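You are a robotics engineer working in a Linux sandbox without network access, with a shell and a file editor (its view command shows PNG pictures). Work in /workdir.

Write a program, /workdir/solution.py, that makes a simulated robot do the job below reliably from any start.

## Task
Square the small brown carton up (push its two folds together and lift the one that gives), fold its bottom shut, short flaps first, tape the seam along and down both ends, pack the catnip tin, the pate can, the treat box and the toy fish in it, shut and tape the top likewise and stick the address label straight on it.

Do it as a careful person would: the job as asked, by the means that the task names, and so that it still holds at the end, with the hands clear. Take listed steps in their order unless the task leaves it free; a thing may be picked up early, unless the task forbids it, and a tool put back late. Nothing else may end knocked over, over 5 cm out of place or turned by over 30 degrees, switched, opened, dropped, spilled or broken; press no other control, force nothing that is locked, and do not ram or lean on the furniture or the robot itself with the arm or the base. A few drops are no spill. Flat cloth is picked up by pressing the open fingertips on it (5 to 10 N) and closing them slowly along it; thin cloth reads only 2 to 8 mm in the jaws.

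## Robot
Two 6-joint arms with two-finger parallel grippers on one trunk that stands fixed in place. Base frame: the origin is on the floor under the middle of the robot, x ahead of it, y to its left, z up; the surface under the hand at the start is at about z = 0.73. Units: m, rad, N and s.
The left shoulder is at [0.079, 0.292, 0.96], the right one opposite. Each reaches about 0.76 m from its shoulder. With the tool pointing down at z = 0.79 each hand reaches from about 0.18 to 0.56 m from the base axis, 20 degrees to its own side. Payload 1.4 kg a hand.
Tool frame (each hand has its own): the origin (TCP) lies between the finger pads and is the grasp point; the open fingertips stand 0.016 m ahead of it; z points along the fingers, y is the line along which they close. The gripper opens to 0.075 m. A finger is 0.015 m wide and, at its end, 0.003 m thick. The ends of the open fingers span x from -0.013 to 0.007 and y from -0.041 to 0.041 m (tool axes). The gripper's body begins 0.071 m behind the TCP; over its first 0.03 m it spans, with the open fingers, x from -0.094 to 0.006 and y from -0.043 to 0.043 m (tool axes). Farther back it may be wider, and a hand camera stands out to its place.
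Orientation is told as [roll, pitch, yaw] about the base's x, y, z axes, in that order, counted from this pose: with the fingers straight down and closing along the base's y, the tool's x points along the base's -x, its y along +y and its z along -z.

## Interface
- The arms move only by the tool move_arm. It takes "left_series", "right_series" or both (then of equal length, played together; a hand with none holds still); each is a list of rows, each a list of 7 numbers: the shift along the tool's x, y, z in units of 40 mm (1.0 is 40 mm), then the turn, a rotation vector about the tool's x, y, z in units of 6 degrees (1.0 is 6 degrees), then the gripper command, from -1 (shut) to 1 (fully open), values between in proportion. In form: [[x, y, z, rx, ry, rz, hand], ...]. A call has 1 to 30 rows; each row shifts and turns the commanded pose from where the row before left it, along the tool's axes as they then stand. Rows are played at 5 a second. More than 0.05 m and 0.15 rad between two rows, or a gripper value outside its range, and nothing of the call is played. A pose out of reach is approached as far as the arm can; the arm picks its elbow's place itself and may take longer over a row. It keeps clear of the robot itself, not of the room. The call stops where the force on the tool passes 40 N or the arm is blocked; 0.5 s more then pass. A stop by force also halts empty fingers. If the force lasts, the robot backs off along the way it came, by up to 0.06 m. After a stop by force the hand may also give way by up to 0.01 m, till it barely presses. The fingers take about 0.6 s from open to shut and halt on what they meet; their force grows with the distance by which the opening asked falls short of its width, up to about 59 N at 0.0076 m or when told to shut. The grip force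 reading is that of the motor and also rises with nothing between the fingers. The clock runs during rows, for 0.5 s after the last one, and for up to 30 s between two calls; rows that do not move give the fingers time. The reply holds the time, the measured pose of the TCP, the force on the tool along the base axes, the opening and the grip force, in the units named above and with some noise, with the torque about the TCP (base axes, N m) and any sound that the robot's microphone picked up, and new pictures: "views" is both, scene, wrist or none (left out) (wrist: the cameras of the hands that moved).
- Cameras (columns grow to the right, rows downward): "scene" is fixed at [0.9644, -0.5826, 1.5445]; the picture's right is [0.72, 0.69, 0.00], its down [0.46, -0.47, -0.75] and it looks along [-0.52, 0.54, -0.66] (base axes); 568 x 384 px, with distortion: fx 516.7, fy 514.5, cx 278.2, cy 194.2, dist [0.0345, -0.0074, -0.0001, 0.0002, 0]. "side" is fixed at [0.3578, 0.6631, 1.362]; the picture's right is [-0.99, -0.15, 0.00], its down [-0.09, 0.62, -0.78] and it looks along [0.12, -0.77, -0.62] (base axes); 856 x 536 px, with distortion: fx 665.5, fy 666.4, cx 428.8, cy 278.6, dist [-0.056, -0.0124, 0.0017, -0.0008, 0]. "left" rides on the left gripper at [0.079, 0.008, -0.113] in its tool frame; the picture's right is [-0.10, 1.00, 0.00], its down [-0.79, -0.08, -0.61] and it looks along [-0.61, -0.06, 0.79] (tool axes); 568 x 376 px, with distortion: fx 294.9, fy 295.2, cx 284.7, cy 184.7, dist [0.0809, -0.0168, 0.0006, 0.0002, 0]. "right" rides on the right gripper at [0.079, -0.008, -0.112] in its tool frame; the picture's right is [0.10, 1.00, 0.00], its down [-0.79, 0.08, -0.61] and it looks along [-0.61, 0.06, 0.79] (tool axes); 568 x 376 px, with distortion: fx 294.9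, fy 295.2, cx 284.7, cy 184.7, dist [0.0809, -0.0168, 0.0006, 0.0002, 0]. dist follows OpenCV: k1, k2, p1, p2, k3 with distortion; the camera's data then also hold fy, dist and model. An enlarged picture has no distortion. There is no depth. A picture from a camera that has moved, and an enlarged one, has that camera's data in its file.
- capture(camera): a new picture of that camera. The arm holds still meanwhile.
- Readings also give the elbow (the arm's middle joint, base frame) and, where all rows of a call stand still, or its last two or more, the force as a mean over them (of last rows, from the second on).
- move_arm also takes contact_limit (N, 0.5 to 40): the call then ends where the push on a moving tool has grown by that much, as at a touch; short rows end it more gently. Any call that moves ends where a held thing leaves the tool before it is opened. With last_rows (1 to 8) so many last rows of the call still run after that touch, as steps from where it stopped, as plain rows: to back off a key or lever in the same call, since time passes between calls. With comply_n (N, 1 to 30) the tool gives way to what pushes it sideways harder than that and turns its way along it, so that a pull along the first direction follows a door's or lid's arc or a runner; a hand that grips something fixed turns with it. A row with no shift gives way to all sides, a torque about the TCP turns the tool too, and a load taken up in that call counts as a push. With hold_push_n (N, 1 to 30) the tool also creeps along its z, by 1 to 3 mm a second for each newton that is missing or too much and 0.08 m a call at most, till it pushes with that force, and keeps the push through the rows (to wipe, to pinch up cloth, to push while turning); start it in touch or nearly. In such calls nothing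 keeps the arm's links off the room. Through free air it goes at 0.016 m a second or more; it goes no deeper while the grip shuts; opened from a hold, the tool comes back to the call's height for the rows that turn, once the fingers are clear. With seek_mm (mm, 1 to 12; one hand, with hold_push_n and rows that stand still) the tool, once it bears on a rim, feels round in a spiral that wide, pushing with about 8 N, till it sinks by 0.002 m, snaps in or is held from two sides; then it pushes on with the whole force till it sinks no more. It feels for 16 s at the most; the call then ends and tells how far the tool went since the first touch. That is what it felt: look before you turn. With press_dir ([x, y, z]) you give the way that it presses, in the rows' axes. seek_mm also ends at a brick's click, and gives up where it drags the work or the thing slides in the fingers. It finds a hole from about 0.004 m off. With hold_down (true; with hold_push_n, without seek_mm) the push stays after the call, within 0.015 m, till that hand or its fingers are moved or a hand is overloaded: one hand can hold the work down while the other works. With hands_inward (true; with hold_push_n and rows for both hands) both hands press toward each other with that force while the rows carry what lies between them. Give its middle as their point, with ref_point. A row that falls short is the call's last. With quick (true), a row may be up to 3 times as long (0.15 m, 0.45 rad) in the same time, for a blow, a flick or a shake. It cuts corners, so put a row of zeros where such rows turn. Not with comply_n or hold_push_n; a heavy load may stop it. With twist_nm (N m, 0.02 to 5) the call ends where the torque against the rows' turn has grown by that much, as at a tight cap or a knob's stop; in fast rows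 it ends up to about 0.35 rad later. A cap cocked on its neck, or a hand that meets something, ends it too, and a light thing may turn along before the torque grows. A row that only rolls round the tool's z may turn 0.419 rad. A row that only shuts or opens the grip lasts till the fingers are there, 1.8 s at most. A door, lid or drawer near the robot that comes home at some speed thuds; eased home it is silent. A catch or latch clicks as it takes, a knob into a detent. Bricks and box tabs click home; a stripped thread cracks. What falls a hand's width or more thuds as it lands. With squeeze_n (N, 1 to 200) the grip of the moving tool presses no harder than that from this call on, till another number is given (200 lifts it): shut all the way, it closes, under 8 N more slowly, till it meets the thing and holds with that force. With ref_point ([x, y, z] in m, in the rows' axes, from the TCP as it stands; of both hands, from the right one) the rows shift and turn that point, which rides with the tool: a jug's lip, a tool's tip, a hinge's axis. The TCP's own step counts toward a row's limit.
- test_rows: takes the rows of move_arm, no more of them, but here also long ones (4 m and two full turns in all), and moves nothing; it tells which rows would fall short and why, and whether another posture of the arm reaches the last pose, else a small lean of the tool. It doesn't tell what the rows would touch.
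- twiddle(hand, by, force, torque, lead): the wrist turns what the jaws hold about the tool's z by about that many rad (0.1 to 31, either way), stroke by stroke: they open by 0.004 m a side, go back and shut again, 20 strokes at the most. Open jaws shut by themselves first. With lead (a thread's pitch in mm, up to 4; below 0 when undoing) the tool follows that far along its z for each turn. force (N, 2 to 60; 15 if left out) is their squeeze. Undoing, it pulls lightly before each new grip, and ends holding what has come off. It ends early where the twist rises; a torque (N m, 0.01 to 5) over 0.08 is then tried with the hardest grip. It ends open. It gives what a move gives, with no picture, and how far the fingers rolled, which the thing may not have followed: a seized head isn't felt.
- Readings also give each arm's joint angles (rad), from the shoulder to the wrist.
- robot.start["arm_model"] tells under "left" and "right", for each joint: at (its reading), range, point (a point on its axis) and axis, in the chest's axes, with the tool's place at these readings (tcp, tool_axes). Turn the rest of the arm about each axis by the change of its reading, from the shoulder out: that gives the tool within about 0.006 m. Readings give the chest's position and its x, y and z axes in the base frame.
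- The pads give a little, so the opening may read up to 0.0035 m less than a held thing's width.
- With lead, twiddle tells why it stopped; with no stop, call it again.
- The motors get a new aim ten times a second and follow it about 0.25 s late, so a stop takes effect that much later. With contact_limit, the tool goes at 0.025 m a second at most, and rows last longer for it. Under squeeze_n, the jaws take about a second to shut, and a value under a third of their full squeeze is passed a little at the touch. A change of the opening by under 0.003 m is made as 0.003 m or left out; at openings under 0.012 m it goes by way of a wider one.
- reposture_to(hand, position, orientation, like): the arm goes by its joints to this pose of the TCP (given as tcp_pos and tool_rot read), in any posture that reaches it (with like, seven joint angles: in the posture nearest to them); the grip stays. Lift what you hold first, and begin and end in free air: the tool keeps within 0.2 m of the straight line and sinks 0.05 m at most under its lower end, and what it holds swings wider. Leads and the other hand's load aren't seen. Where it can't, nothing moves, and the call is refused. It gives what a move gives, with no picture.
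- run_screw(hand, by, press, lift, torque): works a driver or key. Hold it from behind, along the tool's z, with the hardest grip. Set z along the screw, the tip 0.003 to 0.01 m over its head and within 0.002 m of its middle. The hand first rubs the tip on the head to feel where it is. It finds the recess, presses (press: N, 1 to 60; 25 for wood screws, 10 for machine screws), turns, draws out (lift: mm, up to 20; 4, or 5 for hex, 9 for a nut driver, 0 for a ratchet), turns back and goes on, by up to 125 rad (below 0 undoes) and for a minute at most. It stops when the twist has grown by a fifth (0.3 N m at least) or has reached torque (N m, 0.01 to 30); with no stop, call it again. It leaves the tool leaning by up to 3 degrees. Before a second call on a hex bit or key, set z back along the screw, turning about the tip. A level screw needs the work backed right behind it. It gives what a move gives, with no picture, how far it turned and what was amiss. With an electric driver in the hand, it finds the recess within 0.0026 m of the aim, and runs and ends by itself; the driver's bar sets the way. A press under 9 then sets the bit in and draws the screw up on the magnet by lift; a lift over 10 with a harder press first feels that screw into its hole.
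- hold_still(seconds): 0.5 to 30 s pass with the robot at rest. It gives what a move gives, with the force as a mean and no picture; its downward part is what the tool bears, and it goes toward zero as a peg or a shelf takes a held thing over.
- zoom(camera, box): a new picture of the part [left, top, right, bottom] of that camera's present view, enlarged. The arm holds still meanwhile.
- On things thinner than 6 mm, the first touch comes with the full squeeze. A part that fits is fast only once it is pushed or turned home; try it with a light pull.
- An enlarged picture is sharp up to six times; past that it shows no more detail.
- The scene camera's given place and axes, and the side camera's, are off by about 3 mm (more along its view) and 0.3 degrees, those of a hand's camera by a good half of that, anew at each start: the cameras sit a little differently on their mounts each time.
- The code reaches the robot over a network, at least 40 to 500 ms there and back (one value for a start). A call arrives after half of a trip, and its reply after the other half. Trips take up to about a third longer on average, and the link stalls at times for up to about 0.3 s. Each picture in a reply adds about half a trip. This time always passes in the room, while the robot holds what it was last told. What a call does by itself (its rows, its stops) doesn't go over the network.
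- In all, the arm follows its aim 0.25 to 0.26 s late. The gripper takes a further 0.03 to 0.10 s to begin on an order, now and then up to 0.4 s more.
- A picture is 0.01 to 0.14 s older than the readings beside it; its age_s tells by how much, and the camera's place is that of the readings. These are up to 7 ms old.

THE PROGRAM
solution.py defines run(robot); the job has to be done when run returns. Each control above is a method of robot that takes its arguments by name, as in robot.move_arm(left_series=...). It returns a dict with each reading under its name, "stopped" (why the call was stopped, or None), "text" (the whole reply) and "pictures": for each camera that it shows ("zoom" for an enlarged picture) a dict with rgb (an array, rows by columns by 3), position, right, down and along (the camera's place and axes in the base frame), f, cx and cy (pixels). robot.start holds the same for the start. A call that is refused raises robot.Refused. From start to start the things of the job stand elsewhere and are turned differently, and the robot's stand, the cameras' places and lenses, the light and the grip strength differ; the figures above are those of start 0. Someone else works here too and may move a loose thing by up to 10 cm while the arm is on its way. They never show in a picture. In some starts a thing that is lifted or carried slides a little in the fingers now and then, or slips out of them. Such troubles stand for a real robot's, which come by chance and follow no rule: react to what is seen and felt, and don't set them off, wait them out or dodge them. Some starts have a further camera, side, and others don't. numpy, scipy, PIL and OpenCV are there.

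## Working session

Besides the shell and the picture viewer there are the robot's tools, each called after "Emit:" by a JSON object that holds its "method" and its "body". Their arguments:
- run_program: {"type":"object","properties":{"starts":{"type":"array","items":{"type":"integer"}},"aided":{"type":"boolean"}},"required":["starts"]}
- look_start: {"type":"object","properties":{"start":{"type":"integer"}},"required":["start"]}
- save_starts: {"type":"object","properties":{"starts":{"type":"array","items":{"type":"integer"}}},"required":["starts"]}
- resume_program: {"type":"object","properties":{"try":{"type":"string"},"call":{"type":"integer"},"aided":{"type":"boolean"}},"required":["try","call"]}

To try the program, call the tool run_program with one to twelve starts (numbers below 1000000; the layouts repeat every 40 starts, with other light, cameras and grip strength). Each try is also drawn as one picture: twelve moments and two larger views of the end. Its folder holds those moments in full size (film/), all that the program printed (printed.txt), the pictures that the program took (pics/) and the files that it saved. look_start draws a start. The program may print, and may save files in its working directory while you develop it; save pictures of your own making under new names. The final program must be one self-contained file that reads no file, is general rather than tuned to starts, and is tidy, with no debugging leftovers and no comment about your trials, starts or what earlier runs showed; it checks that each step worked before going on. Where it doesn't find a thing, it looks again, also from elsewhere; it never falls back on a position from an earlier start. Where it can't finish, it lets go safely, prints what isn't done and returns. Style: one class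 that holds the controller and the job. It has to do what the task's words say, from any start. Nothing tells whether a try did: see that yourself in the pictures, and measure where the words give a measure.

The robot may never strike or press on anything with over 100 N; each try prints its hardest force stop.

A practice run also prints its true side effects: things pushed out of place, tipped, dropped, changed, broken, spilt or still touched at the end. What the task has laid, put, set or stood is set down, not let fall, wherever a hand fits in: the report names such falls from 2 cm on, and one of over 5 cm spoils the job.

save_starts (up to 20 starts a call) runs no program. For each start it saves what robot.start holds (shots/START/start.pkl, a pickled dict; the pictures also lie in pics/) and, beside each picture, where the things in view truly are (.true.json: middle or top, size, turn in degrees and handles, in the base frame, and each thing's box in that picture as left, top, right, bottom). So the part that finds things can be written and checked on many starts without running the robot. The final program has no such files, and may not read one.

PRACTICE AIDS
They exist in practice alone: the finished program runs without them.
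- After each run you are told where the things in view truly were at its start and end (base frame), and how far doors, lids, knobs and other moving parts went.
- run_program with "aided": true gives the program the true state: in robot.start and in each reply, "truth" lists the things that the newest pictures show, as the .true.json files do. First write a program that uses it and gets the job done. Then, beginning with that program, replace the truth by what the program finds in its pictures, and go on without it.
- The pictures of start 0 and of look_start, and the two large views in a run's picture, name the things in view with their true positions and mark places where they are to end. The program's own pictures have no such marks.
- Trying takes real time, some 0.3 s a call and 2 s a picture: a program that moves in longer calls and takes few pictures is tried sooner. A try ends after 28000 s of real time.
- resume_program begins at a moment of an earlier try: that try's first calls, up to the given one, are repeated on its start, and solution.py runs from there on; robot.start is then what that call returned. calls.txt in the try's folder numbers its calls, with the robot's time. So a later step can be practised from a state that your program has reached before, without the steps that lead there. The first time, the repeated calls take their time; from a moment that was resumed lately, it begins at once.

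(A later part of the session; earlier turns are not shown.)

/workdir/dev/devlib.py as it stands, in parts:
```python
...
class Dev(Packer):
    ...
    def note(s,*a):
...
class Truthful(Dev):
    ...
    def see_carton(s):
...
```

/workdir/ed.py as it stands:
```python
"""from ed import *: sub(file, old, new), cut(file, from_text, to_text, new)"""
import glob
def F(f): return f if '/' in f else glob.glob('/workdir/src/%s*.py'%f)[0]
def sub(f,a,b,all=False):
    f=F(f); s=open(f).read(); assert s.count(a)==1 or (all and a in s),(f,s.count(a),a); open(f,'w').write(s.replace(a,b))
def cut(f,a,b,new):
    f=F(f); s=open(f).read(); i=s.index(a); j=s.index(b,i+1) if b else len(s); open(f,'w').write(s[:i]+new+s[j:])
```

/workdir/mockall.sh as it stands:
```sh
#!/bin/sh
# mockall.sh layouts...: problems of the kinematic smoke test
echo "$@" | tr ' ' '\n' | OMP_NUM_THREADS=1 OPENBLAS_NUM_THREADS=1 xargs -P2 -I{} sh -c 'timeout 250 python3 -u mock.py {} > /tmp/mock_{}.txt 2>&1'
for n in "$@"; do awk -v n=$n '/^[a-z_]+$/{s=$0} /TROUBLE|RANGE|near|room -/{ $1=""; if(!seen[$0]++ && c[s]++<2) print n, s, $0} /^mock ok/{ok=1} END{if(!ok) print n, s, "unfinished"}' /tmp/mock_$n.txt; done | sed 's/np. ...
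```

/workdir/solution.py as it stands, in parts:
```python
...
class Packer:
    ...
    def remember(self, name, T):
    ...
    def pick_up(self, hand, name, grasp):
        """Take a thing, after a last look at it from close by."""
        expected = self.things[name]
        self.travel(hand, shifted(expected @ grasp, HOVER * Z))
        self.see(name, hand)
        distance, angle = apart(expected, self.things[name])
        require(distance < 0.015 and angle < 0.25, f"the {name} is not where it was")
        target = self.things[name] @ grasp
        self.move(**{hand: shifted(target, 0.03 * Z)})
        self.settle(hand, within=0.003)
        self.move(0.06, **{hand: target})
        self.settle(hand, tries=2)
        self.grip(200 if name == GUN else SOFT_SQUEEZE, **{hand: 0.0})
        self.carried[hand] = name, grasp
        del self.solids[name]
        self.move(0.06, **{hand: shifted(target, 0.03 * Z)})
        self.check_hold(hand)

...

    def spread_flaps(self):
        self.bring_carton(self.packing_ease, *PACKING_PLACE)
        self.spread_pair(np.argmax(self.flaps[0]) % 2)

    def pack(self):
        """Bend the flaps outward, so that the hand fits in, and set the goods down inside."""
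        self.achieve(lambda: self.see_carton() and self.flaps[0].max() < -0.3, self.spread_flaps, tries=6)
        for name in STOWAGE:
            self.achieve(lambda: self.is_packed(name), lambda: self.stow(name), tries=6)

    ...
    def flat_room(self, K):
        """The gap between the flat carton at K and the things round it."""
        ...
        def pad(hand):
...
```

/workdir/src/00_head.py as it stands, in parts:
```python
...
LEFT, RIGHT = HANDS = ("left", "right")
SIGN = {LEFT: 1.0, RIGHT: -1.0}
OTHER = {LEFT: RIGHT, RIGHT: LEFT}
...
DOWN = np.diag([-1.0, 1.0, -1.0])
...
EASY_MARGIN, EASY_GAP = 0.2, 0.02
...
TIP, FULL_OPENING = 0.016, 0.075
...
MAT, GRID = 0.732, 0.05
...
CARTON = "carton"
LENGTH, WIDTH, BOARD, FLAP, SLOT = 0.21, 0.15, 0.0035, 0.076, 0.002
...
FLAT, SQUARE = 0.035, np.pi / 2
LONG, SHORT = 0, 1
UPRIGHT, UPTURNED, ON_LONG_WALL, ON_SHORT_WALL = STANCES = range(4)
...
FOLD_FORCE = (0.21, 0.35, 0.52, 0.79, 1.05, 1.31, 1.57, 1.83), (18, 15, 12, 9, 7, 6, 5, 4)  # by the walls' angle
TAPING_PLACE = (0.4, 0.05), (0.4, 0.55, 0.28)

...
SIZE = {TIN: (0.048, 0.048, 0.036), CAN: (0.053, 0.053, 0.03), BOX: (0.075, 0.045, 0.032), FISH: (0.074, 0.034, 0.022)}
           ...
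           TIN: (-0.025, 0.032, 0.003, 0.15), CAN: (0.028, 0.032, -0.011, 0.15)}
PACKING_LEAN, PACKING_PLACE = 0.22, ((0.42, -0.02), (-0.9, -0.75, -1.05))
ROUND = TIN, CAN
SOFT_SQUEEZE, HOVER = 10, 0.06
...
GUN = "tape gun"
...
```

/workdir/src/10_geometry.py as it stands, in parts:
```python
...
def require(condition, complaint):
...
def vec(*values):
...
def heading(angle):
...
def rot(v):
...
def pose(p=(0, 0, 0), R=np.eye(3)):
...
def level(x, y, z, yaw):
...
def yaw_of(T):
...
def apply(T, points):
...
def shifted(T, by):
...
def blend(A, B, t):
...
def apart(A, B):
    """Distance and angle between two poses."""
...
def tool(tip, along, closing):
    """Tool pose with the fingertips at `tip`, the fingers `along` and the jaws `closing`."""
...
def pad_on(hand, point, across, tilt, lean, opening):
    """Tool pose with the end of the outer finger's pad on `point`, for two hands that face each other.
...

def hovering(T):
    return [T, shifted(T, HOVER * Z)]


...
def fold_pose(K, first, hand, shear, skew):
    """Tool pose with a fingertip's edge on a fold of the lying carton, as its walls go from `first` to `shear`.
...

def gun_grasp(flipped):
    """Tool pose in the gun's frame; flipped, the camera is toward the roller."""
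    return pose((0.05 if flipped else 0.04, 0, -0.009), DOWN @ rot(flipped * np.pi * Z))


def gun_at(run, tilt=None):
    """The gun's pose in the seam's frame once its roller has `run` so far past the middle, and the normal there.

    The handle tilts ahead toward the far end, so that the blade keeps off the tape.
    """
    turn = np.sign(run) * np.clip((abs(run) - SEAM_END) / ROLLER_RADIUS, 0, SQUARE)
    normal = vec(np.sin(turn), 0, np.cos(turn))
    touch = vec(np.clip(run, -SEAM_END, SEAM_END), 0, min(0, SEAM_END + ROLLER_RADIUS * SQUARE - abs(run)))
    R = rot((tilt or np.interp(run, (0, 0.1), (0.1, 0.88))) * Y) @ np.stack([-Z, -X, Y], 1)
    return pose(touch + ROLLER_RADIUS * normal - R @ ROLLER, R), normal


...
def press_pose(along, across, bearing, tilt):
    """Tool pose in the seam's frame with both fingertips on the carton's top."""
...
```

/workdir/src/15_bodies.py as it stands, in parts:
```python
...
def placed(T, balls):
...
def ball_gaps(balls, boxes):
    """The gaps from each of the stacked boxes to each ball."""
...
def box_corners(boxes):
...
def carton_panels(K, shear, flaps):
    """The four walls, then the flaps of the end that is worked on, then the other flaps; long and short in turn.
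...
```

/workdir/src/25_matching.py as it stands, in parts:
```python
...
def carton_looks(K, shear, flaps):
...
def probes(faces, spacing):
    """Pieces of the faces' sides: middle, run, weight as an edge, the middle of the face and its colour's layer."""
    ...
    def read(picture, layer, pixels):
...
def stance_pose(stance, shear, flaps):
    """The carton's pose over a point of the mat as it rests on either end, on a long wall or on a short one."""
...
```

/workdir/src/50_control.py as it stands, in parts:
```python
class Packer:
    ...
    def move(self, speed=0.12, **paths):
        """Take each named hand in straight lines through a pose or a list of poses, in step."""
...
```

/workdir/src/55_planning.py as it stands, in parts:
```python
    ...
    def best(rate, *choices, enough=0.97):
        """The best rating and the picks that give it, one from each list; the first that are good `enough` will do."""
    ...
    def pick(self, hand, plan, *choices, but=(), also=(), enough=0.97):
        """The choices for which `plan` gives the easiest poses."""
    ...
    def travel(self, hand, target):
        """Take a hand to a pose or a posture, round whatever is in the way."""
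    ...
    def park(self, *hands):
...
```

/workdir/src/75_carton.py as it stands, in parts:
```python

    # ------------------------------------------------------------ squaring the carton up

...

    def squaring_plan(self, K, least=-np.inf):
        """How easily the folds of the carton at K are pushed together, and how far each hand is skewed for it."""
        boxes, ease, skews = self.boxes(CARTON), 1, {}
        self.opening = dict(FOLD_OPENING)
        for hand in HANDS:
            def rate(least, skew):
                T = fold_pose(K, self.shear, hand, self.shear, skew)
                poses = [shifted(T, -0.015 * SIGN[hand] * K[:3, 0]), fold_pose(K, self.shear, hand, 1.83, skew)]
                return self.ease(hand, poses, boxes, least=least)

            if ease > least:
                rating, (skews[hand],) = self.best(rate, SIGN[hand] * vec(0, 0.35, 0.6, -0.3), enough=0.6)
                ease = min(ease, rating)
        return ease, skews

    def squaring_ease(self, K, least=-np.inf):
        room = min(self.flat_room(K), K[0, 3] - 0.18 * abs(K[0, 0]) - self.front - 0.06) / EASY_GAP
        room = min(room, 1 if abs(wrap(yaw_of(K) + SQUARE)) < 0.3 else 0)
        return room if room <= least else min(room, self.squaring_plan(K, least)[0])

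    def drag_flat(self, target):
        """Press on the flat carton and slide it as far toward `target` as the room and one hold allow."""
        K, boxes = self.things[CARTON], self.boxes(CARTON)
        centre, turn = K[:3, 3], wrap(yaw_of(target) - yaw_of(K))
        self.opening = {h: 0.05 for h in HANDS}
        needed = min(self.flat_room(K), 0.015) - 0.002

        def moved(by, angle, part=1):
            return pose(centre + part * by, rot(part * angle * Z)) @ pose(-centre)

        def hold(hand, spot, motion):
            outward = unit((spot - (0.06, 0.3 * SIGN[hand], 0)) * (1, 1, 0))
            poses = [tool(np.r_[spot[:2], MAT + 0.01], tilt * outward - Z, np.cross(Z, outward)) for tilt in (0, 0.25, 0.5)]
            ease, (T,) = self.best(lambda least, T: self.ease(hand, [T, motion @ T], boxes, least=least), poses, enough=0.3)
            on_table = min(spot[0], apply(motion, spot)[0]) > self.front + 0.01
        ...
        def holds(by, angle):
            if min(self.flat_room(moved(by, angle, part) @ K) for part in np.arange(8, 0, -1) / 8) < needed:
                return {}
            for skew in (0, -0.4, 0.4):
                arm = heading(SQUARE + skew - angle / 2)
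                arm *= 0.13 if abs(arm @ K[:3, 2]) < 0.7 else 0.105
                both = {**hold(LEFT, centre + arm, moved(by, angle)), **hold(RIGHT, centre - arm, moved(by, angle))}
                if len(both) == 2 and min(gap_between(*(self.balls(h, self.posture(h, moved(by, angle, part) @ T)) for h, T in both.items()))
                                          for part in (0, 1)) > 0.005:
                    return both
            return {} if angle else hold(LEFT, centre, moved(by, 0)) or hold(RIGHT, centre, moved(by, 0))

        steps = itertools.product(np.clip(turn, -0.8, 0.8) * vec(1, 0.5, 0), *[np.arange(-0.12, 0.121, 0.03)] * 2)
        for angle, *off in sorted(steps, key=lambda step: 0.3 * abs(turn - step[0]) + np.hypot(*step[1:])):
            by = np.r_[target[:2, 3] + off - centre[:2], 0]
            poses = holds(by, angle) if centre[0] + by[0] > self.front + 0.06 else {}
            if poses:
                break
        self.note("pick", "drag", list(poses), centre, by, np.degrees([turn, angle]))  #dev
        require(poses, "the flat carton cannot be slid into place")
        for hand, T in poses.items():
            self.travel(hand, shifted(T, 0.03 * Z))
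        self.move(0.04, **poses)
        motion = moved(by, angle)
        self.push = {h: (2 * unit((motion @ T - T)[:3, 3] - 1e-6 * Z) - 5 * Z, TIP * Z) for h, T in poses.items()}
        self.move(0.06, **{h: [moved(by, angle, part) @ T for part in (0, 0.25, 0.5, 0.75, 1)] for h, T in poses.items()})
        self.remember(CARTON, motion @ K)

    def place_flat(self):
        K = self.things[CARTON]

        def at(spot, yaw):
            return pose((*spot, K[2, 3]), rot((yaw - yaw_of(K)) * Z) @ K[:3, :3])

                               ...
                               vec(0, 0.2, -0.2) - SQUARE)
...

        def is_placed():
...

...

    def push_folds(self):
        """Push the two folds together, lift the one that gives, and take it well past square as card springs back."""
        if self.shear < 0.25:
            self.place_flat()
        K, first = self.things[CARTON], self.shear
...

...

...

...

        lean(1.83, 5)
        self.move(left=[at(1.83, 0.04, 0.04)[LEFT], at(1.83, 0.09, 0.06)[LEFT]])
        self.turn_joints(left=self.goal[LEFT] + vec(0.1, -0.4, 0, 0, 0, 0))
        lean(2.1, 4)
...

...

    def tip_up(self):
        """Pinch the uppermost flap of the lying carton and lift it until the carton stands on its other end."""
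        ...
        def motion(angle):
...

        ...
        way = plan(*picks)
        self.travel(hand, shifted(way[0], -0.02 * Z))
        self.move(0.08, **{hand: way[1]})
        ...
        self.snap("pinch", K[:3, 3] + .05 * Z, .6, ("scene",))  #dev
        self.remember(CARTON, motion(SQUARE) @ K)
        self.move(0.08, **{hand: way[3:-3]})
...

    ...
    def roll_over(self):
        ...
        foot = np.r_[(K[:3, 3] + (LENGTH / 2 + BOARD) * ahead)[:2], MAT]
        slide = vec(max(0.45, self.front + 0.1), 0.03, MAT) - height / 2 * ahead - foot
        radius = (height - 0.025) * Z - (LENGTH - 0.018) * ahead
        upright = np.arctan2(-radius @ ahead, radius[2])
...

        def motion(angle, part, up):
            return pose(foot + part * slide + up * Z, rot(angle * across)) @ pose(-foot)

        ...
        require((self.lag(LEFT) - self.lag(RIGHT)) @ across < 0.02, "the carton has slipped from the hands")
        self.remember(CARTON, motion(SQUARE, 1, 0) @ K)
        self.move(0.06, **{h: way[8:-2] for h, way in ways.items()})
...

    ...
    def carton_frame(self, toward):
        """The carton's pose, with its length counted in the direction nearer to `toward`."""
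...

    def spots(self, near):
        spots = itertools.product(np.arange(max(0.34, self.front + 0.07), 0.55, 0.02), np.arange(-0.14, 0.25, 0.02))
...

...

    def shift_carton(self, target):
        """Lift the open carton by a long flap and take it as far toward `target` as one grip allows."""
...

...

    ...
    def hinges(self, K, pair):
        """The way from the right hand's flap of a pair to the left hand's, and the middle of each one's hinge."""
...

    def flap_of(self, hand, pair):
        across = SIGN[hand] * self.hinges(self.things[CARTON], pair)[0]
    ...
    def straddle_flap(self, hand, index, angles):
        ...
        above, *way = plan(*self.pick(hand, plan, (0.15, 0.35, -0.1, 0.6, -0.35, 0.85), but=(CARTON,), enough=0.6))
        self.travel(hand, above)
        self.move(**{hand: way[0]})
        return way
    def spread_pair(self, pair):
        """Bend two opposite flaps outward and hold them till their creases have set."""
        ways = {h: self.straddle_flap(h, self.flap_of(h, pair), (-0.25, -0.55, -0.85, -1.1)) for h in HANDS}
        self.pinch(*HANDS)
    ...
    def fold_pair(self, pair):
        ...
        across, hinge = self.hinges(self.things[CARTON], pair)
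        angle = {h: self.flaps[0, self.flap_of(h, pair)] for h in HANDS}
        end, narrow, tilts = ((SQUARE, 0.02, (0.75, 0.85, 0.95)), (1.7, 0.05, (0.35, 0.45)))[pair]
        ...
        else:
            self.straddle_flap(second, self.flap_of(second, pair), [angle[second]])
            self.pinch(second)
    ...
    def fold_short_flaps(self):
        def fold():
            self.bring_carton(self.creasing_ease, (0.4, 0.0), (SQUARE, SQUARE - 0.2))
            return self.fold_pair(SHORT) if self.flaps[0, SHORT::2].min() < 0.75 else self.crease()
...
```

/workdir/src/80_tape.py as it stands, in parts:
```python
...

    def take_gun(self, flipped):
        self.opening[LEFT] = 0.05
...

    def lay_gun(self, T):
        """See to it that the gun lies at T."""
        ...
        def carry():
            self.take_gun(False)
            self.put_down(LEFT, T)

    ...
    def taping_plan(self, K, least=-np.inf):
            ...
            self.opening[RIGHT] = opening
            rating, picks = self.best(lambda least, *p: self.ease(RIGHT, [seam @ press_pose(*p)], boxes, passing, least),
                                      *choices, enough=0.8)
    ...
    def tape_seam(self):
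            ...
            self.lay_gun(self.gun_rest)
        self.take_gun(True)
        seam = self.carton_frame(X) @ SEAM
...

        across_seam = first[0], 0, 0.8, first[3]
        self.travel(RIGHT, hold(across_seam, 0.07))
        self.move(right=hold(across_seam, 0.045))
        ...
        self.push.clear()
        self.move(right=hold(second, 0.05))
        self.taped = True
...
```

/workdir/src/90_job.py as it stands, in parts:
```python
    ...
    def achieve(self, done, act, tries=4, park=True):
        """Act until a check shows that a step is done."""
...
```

```bash
cd /workdir && python3 - <<'EOF'
from ed import *
cut('75','    # ------------------------------------------------------------ squaring the carton up','    def squaring_plan','''    # ------------------------------------------------------------ places for the carton

    def spots(self, near):
        spots = itertools.product(np.arange(max(0.28, self.front + 0.07), 0.55, 0.02), np.arange(-0.14, 0.29, 0.02))
        return sorted(spots, key=lambda spot: np.linalg.norm(np.subtract(spot, near)))

    def room_gauge(self, begin, shear):
        """A function that rates the room round the carton at the end of a way from `begin`; -1 if the way is not free."""
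        edges = np.pad(probes(carton_looks(np.eye(4), shear, self.flaps), 0.03)[0], ((0, 0), (0, 1)))
        others = self.boxes("table", CARTON, *filter(self.is_packed, SIZE))

        def gap(K):
            return ball_gaps(placed(K, edges), others).min()

        needed = min(gap(begin), 0.012) - 0.002
        return lambda *way: gap(way[-1]) / EASY_GAP if all(gap(K) > needed for K in way[::-1]) else -1

    def next_stop(self, target, room, detours=True):
        """The end of the first straight leg of a free way that takes the carton to `target`, if there is one."""
        def is_free(*stops):
            return all(room(blend(A, B, part)) > -1 for part in (1, 0.5, 0.25, 0.75, 0.125, 0.375, 0.625, 0.875)
                       for A, B in zip((K, *stops), stops))

        K = self.things[CARTON]
        spots = self.spots((K + target)[:2, 3] / 2) if detours else []
        turns = [[pose((*spot, K[2, 3]), T[:3, :3]) for T in (K, target)] for spot in spots]
        ways = [[], *([T] for turn in turns for T in turn), *turns]
        return next(((way + [target])[0] for way in ways if is_free(*way, target)), None)

    def bring_carton(self, rate, near, yaws):
        """See to it that the carton is at a place that `rate` likes."""
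        self.see_carton()
        flat = self.shear < 0.25
        K = self.things[CARTON] if flat else self.carton_frame(heading(yaws[0]))
        room = self.room_gauge(K, self.shear)

        def at(spot, yaw):
            return pose((*spot, K[2, 3]), rot((yaw - yaw_of(K)) * Z) @ K[:3, :3])

        def rating(K, least=-np.inf):
            return room(K) if room(K) <= least else min(room(K), rate(K, least))

        def rate_place(least, detours, spot, yaw):
            worth = rating(at(spot, yaw), max(least, 0) + 0.3 * detours) - 0.3 * detours
            return worth if worth > max(least, 0) and self.next_stop(at(spot, yaw), room, detours) is not None else -1

        top, (_, *place) = self.best(rate_place, (False, True), self.spots(near), yaws, enough=0.7)
        self.note("pick", "place", round(top, 2), _, vec(*place[0]), round(place[1], 2), "now", round(rating(K), 2))  #dev
        require(max(top, rating(K)) > 0, "there is no place for the carton where the arms can work on it")

        def is_there():
            self.see_carton()
            K = self.things[CARTON]
            distance, angle = apart(K, at(*place))
            return angle < 0.3 and K[0, 3] > self.front + 0.05 and (rating(K) > min(top, 0.8) / 2 or distance + angle / 5 < 0.012)

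        def carry():
            stop = self.next_stop(at(*place), self.room_gauge(self.things[CARTON], self.shear))
            require(stop is not None, "the carton's way is blocked")
            return self.drag_flat(stop) if flat else self.shift_carton(stop)

        self.achieve(is_there, carry, tries=9)

    # ------------------------------------------------------------ squaring the carton up

''')
cut('75','    def squaring_ease','    def drag_flat','''    def squaring_ease(self, K, least):
        ease = min((K[0, 3] - 0.18 * abs(K[0, 0]) - self.front - 0.04) / EASY_GAP, self.squaring_plan(K, least)[0])
        squared = level(*K[:2, 3], MAT, yaw_of(K)) @ pose(0.015 * X) @ stance_pose(ON_LONG_WALL, 1.4, self.flaps)
        return ease if ease <= least else min(ease, 1.5 * self.tipping_plan(squared, 1.4, least / 1.5)[0])

''')
sub('75','''        needed = min(self.flat_room(K), 0.015) - 0.002
''','''        room = self.room_gauge(K, self.shear)
''')
sub('75','if min(self.flat_room(moved(by, angle, part) @ K) for part in np.arange(8, 0, -1) / 8) < needed:','if room(*(moved(by, angle, part) @ K for part in np.arange(1, 9) / 8)) == -1:')
cut('75','        steps = itertools.product(np.clip(turn','        self.note("pick", "drag"','''        whole = (target - K)[:3, 3]
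        steps = [(part * whole, part * turn) for part in vec(1, 0.6, 0.3) * 0.8 / max(0.8, abs(turn))]
        for by, angle in steps + [(np.r_[spot - centre[:2], 0], 0) for spot in self.spots((0.36, 0))]:
            poses = holds(by, angle)
            if poses:
                break
''')
cut('75','    def place_flat(self):','    def push_folds','')
sub('75','self.place_flat()','self.bring_carton(self.squaring_ease, *SQUARING_PLACE)')
cut('75','    def tip_up(self):','        self.travel(hand, shifted(way[0], -0.02 * Z))','''    def tipping_plan(self, K, shear, least=-np.inf):
        """How easily the lying carton at K is lifted by its uppermost flap; the hand, its way, and where the carton lands."""
        panels, ahead, axis = carton_panels(K, shear, self.flaps), -K[:3, 2], np.cross(K[:3, 2], Z)
        wall, half = max(panels[:4], key=lambda panel: panel[0][2, 3])
        hinge = wall @ pose(half[2] * Z)
        foot = np.r_[(K[:3, 3] + np.max((box_corners(panels) - K[:3, 3]) @ ahead) * ahead)[:2], MAT]
        angles, room, boxes = np.linspace(0.12, SQUARE, 9), self.room_gauge(K, shear), self.boxes(CARTON)

        def motions(spot):
            slide = vec(*spot, MAT) - (K[2, 3] - MAT) * ahead - foot
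            return [pose(foot + part * slide + 0.012 * np.sin(np.pi * part) * Z, rot(angle * axis)) @ pose(-foot)
                    for angle, part in zip(angles, np.clip((angles - 0.12) / 1.1, 0, 1))]

        def plan(motion, first, last, skew, flip):
            grasp = tool(vec(-0.04 * skew, 0, 0.038), skew * X - Z, flip * Y)
            way = [M @ hinge @ pose(R=rot((angle - np.clip(angle + 0.3, first, last)) * X)) @ grasp for M, angle in zip(motion, angles)]
            entry = shifted(way[0], apply(hinge, vec(-0.04 * skew, 0, 0.024)) - apply(way[0], TIP * Z))
            return [entry @ pose(-0.07 * Z), entry] + way + [way[-1] @ pose(-0.05 * Z)]

        free = (motion for motion in map(motions, self.spots((0.41, np.clip(K[1, 3], -0.03, 0.12))))
                if room(*(M @ K for M in motion)) > 1.2 and (motion[-1] @ K)[0, 3] > self.front + 0.085)
        free = list(itertools.islice(free, 0, 25, 8))
        if not free:
            return -1, None, None, None
        self.opening = {h: 0.07 for h in HANDS}
        ease, (*picks, hand) = self.best(lambda floor, *p: self.ease(p[-1], plan(*p[:-1]), boxes, least=max(least, floor)), free,
                                         (0.6, 0.75), (1.35, 1.2), (0.45, -0.45, 0, 0.8, -0.8), (1, -1), HANDS, enough=0.5)
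        return ease, hand, plan(*picks), picks[0][-1] @ K

    def tip_up(self):
        """Pinch the uppermost flap of the lying carton and lift it until the carton stands on its other end."""
        K = self.things[CARTON]
        ease, hand, way, standing = self.tipping_plan(K, self.shear)
        self.note("pick", "tip up", round(ease, 2), hand, ease > 0 and standing[:2, 3])  #dev
        require(ease > 0, "no arm can tip the carton up")
''')
sub('75','self.remember(CARTON, motion(SQUARE) @ K)','self.remember(CARTON, standing)')
sub('75','''        slide = vec(max(0.45, self.front + 0.1), 0.03, MAT) - height / 2 * ahead - foot
''','')
cut('75','        def motion(angle, part, up):','''        for hand in HANDS:
            self.travel(hand, ways[hand][0])''','''        def motion(spot, angle, part, up):
            slide = vec(*spot, MAT) - height / 2 * ahead - foot
            return pose(foot + part * slide + up * Z, rot(angle * across)) @ pose(-foot)

        def plan(hand, spot, tilt, swing, lean):
            corner = foot + radius + SIGN[hand] * (WIDTH / 2 + BOARD) * across
            return [pad_on(hand, apply(motion(spot, angle, part, up), corner + SIGN[hand] * out * across), across, tilt,
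                           lean - swing * min(1, angle / upright), FULL_OPENING) for angle, part, up, out in stages]

        def rate(least, spot):
            ease = room(*(motion(spot, *stage[:3]) @ K for stage in stages[1:-1])) / 2
            self.opening = {h: FULL_OPENING for h in HANDS}
            for hand in HANDS if ease > least else ():
                rating, styles[hand, spot] = self.best(
                    lambda floor, *p: self.ease(hand, plan(hand, spot, *p), boxes, least=max(least, floor)),
                    (0.75, 0.85), (0.6, 0.3, 0), (0.5, 0.7, 0.2, 0.9), enough=0.5)
                ease = min(ease, rating)
            return ease if ease <= least else min(ease, self.tipping_plan(motion(spot, SQUARE, 1, 0) @ K, SQUARE, least)[0])

        room, boxes, styles = self.room_gauge(K, self.shear), self.boxes(CARTON), {}
        ease, (spot,) = self.best(rate, [s for s in self.spots((0.45, 0.03)) if s[0] > self.front + 0.09], enough=0.4)
        self.note("pick", "roll over", round(ease, 2), vec(*spot), [styles.get((h, spot)) for h in HANDS])  #dev
        require(ease > 0, "there is no room to turn the carton over")
        self.opening, ways = {h: FULL_OPENING for h in HANDS}, {h: plan(h, spot, *styles[h, spot]) for h in HANDS}
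''')
sub('75','motion(SQUARE, 1, 0) @ K)','motion(spot, SQUARE, 1, 0) @ K)')
s=open(F('75')).read(); i=s.rindex('    def spots(self, near):'); j=s.index('    def shift_carton'); open(F('75'),'w').write(s[:i]+s[j:])
sub('75','self.bring_carton(self.creasing_ease, (0.4, 0.0), (SQUARE, SQUARE - 0.2))','self.bring_carton(self.creasing_ease, *CREASING_PLACE)')
sub('00','TAPING_PLACE = (0.4, 0.05), (0.4, 0.55, 0.28)','''# Where the arms like to have the carton for each step: a spot, and headings of its length.
SQUARING_PLACE = (0.44, 0.03), (-1.57, -1.37, -1.77, -2.0)
CREASING_PLACE = (0.4, 0.0), (1.57, 1.37, 1.77)
TAPING_PLACE = (0.4, 0.05), (0.4, 0.55, 0.28)
PACKING_PLACE = (0.41, -0.02), (-0.9, -0.75, -1.05, -0.55)''')
sub('00','PACKING_LEAN, PACKING_PLACE = 0.22, ((0.42, -0.02), (-0.9, -0.75, -1.05))','PACKING_LEAN, SPREADING = 0.22, (-0.25, -0.55, -0.85, -1.1)')
cut('75','    def flap_of(self','        self.travel(hand, above)\n        self.move(**{hand: way[0]})','''    def flap_of(self, K, hand, pair):
        across, walls = SIGN[hand] * self.hinges(K, pair)[0], carton_panels(K, self.shear, self.flaps)
        return max((pair, pair + 2), key=lambda index: walls[index][0][:3, 3] @ across)

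    def straddling_plan(self, K, hand, pair, angles, least=-np.inf):
        """How easily a hand has its flap of a pair between the jaws at these angles, and its poses: above, then at each."""
        index, boxes = 4 + self.flap_of(K, hand, pair), self.boxes(CARTON, *SIZE)
        flaps = [carton_panels(K, self.shear, np.full((2, 4), angle))[index][0] for angle in angles]

        def plan(flip, skew):
            way = [flap @ tool(0.005 * Z, flip * SIGN[hand] * skew * X - Z, flip * SIGN[hand] * Y) for flap in flaps]
            return [way[0] @ pose(-0.055 * Z)] + way

        self.opening[hand] = 0.06
        ease, picks = self.best(lambda floor, *p: self.ease(hand, plan(*p), boxes, least=max(least, floor)),
                                (1,), (0.15, 0.35, -0.1, 0.6, -0.35, 0.85, -0.6), enough=0.6)
        return ease, plan(*picks)

    def straddle_flap(self, hand, pair, angles):
        ease, (above, *way) = self.straddling_plan(self.things[CARTON], hand, pair, angles)
        self.note("pick", "straddle", hand, round(ease, 2))  #dev
        require(ease > 0, f"the {hand} arm cannot reach its flap")
''')
sub('75','self.straddle_flap(h, self.flap_of(h, pair), (-0.25, -0.55, -0.85, -1.1))','self.straddle_flap(h, pair, SPREADING)')
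sub('75','self.flaps[0, self.flap_of(h, pair)]','self.flaps[0, self.flap_of(self.things[CARTON], h, pair)]')
sub('75','self.straddle_flap(second, self.flap_of(second, pair), [angle[second]])','self.straddle_flap(second, pair, [angle[second]])')
cut('70','    def spread_flaps(self):','    def pack(self)','''    def spread_flaps(self):
        def spreading_ease(K, least):
            return 1.3 * min(self.straddling_plan(K, hand, pair, SPREADING, least / 1.3)[0] for hand in HANDS)

        pair = SHORT if self.flaps[0, SHORT::2].max() > -0.3 else LONG
        self.bring_carton(spreading_ease, *PACKING_PLACE)
        self.spread_pair(pair)

''')
sub('70','''        expected = self.things[name]
        self.travel''','''        expected = self.things[name]
        self.park(OTHER[hand])
        self.travel''')
sub('70','''        self.travel(hand, above)
        self.push[hand] = -2.5''','''        self.park(OTHER[hand])
        self.travel(hand, above)
        self.push[hand] = -2.5''')
EOF
sed -i 's/^LAST=99/LAST=14/' dev/f1.py; python3 build.py dev/f1.py; time sh mockall.sh 0 4 6 10 11 13 15 25 26 31 7 21 33
```

```text
6 turn_gun  RANGE left [ 0.25 1.51 -0.02 1.64 0. 0.21]
6 turn_gun  RANGE left [ 0.25 1.41 0.3 1.42 -0. 0.21]
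6 tape_end  RANGE right [ 0.47 1.25 0. 1.62 0.93 -1.25]
6 tape_end  RANGE right [ 0.44 1.47 -0.23 1.96 0.93 -1.31]
6 gun_back  near {'left tape gun': -15}
11 square_up  RANGE left [ 0.13 1.37 0.53 1.73 -0.64 0.72]
15 stand_up  TROUBLE no arm can tip the carton up
real	1m44.735s
user	3m15.840s
sys	0m1.050s
```

```bash
cd /workdir && grep -h " carton \[" runs/05[578]*/notes.txt | cut -c1-80 | head -14; sed -n '/^square_up/,$p' /tmp/mock_15.txt | head -12 | cut -c1-140
```

```text
[103 163s] carton [0.454 0.06  0.738] yaw -90 up -0.00 shear 2 [0 0 0 0 0 0 0 0]
[112 189s] carton [ 0.407 -0.014  0.738] yaw -97 up 0.00 shear 2 [0 0 0 0 0 0 0 
[149 251s] carton [ 0.406 -0.038  0.81 ] yaw -98 up -0.00 shear 83 [0 0 0 0 0 0 
[165 276s] carton [ 0.411 -0.027  0.858] yaw -99 up 1.00 shear 77 [0 0 1 0 0 0 0
[190 317s] carton [ 0.413 -0.031  0.858] yaw 83 up 1.00 shear 89 [ 0 51  0 41  0
[214 354s] carton [ 0.42  -0.027  0.858] yaw 82 up 1.00 shear 87 [ 0 66  0 52  0
[232 396s] carton [ 0.423 -0.025  0.858] yaw 82 up 1.00 shear 88 [ 0 97  0 95  0
[250 418s] carton [ 0.423 -0.025  0.858] yaw 82 up 1.00 shear 88 [ 0 97  0 95  0
[260 442s] carton [0.408 0.045 0.858] yaw 23 up 1.00 shear 88 [ 0 96 -1 94  0  0
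[284 482s] carton [0.402 0.062 0.858] yaw 24 up 1.00 shear 87 [10 96 50 94  0  0
[308 522s] carton [0.363 0.114 0.858] yaw 35 up 1.00 shear 87 [-3 96 50 94 -8  0
[323 561s] carton [0.296 0.153 0.858] yaw 59 up 1.00 shear 87 [-15  96  50  94  
[333 584s] carton [0.408 0.04  0.858] yaw 23 up 1.00 shear 87 [-15  96  50  94  
[348 622s] carton [0.379 0.107 0.858] yaw 18 up 1.00 shear 87 [-21  96  50  94  
square_up
  48 pick place 0.73 False [0.32 0.  ] -1.77 now -7.18
  48 pick drag ['left', 'right'] [0.364 0.275 0.738] [-0.023 -0.146  0.   ] [86.508 45.837]
  57 pick drag ['left', 'right'] [0.341 0.129 0.738] [-0.021 -0.129  0.   ] [40.671 40.671]
stand_up
  99 pick tip up -1 None False
  99 TROUBLE no arm can tip the carton up require < tip_up < achieve
  101 pick tip up -1 None False
  101 TROUBLE no arm can tip the carton up require < tip_up < achieve
  102 pick tip up -1 None False
  102 TROUBLE no arm can tip the carton up require < tip_up < achieve
  getattr(s,n)(); s.step+=1; s.mark('%d'%s.step); s.note('DONE',n,'real %.0f cpu %.0f'%(time.time()-t0,time.process_time()))
```

```bash
cd /workdir && python3 - <<'EOF'
from ed import *
cut('75','        squared = level(','    def drag_flat','''        for slid in (0, 0.04):
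            squared = level(*K[:2, 3], MAT, yaw_of(K)) @ pose(slid * X) @ stance_pose(ON_LONG_WALL, 1.4, self.flaps)
            ease = ease if ease <= least else min(ease, 1.5 * self.tipping_plan(squared, 1.4, least / 1.5)[0])
        return ease

''')
sub('75','def motions(spot):','def motions(spot, sliding):')
sub('75','np.clip((angles - 0.12) / 1.1, 0, 1))]','np.clip((angles - 0.12) / sliding, 0, 1))]')
cut('75','        free = (motion for motion in map','        if not free:','''        spots = [spot for spot in self.spots((0.41, np.clip(K[1, 3], -0.03, 0.12))) if spot[0] > self.front + 0.085]
        every = (motions(spot, sliding) for sliding in (1.1, 0.5) for spot in spots)
        free = list(itertools.islice((motion for motion in every if room(*(M @ K for M in motion)) > 1.2), 0, 25, 8))
''')
cut('80','    def take_gun(self','    def lay_gun','''    def take_gun(self, grasp):
        self.opening[LEFT] = 0.05
        self.pick_up(LEFT, GUN, grasp)

''')
sub('80','''            self.take_gun(False)
''','''            def plan(tilt):
                return [*hovering(self.things[GUN] @ gun_grasp(False, tilt)), *hovering(T @ gun_grasp(False, tilt))]

            self.take_gun(gun_grasp(False, *self.pick(LEFT, plan, (0, 0.15, 0.3, 0.45, -0.12), but=(GUN,), enough=0.4)))
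''')
sub('80','self.take_gun(True)','self.take_gun(gun_grasp(True))')
cut('10','def gun_grasp','def gun_at','''def gun_grasp(flipped, tilt=0.0):
    """Tool pose in the gun's frame; flipped, the camera is toward the roller. The fingers `tilt` toward the roller."""
    return pose((0.05 if flipped else 0.04, 0, -0.009), rot(-tilt * Y) @ DOWN @ rot(flipped * np.pi * Z))


''')
sub('80','''        across_seam = first[0], 0, 0.8, first[3]
''','''        across_seam = self.pick(RIGHT, lambda *picks: [hold(picks), hold(picks, 0.07)], (first[0], 0.02, 0), (0,), (0.8, 0.96),
                                (first[3], 1.1), but=(CARTON,), enough=0.3)
''')
EOF
python3 build.py dev/f1.py; time sh mockall.sh $(seq 0 39)
```

```text
5 square_up  RANGE left [-0.06 1.64 -0.05 1.94 -0.69 0.59]
6 tape_end  RANGE right [ 0.47 1.25 0. 1.62 0.93 -1.25]
6 tape_end  RANGE right [ 0.44 1.47 -0.23 1.96 0.93 -1.31]
11 square_up  RANGE left [ 0.13 1.37 0.53 1.73 -0.64 0.72]
17 square_up  RANGE left [-0.14 1.33 0.57 1.56 -0.72 0.49]
19 square_up  RANGE left [-0.07 1.58 0.08 1.81 -0.72 0.49]
27 square_up  RANGE left [-0.06 1.64 -0.05 1.94 -0.69 0.59]
30 square_up  RANGE left [-0.03 1.6 0.03 1.87 -0.71 0.54]
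37 square_up  RANGE left [ 0.01 1.68 -0.13 1.98 -0.69 0.58]
38 clear_mat  near {'right address label': -1}
38 clear_mat  near {'right address label': -2}
real	5m42.214s
user	10m50.080s
sys	0m3.120s
```

```bash
cd /workdir && python3 - <<'EOF'
from ed import *
sub('75','self.move(left=[at(1.83, 0.04, 0.04)[LEFT], at(1.83, 0.09, 0.06)[LEFT]])','self.move(left=at(1.83, 0.04, 0.03)[LEFT])')
sub('75','vec(0.1, -0.4, 0, 0, 0, 0)','vec(0.35, -0.4, 0, 0, 0, 0)')
sub('75','''poses = [shifted(T, -0.015 * SIGN[hand] * K[:3, 0]), fold_pose(K, self.shear, hand, 1.83, skew)]
                return self.ease(hand, poses, boxes, least=least)''','''last = fold_pose(K, self.shear, hand, 1.83, skew)
                return self.ease(hand, [shifted(T, -0.015 * SIGN[hand] * K[:3, 0]), last, shifted(last, 0.02 * Z)], boxes, least=least)''')
sub('80','self.ease(RIGHT, [seam @ press_pose(*p)], boxes, passing, least)','self.ease(RIGHT, hovering(seam @ press_pose(*p), 0.02), boxes, passing, least)')
sub('10','''def hovering(T):
    return [T, shifted(T, HOVER * Z)]''','''def hovering(T, height=HOVER):
    return [T, shifted(T, height * Z)]''')
sub('80','self.move(right=hold(second, 0.05))','self.move(right=hold(second, 0.03))')
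EOF
sed -i 's/^LAST=14/LAST=99/' dev/f1.py; python3 build.py dev/f1.py; sh mockall.sh 6 37
```

```text
6 stick_label  near {'arms': 0}
6 stick_label  RANGE left [-0.56 1.35 0.05 1.52 -0.22 0.8 ]
37 stick_label  near {'arms': 1}
```

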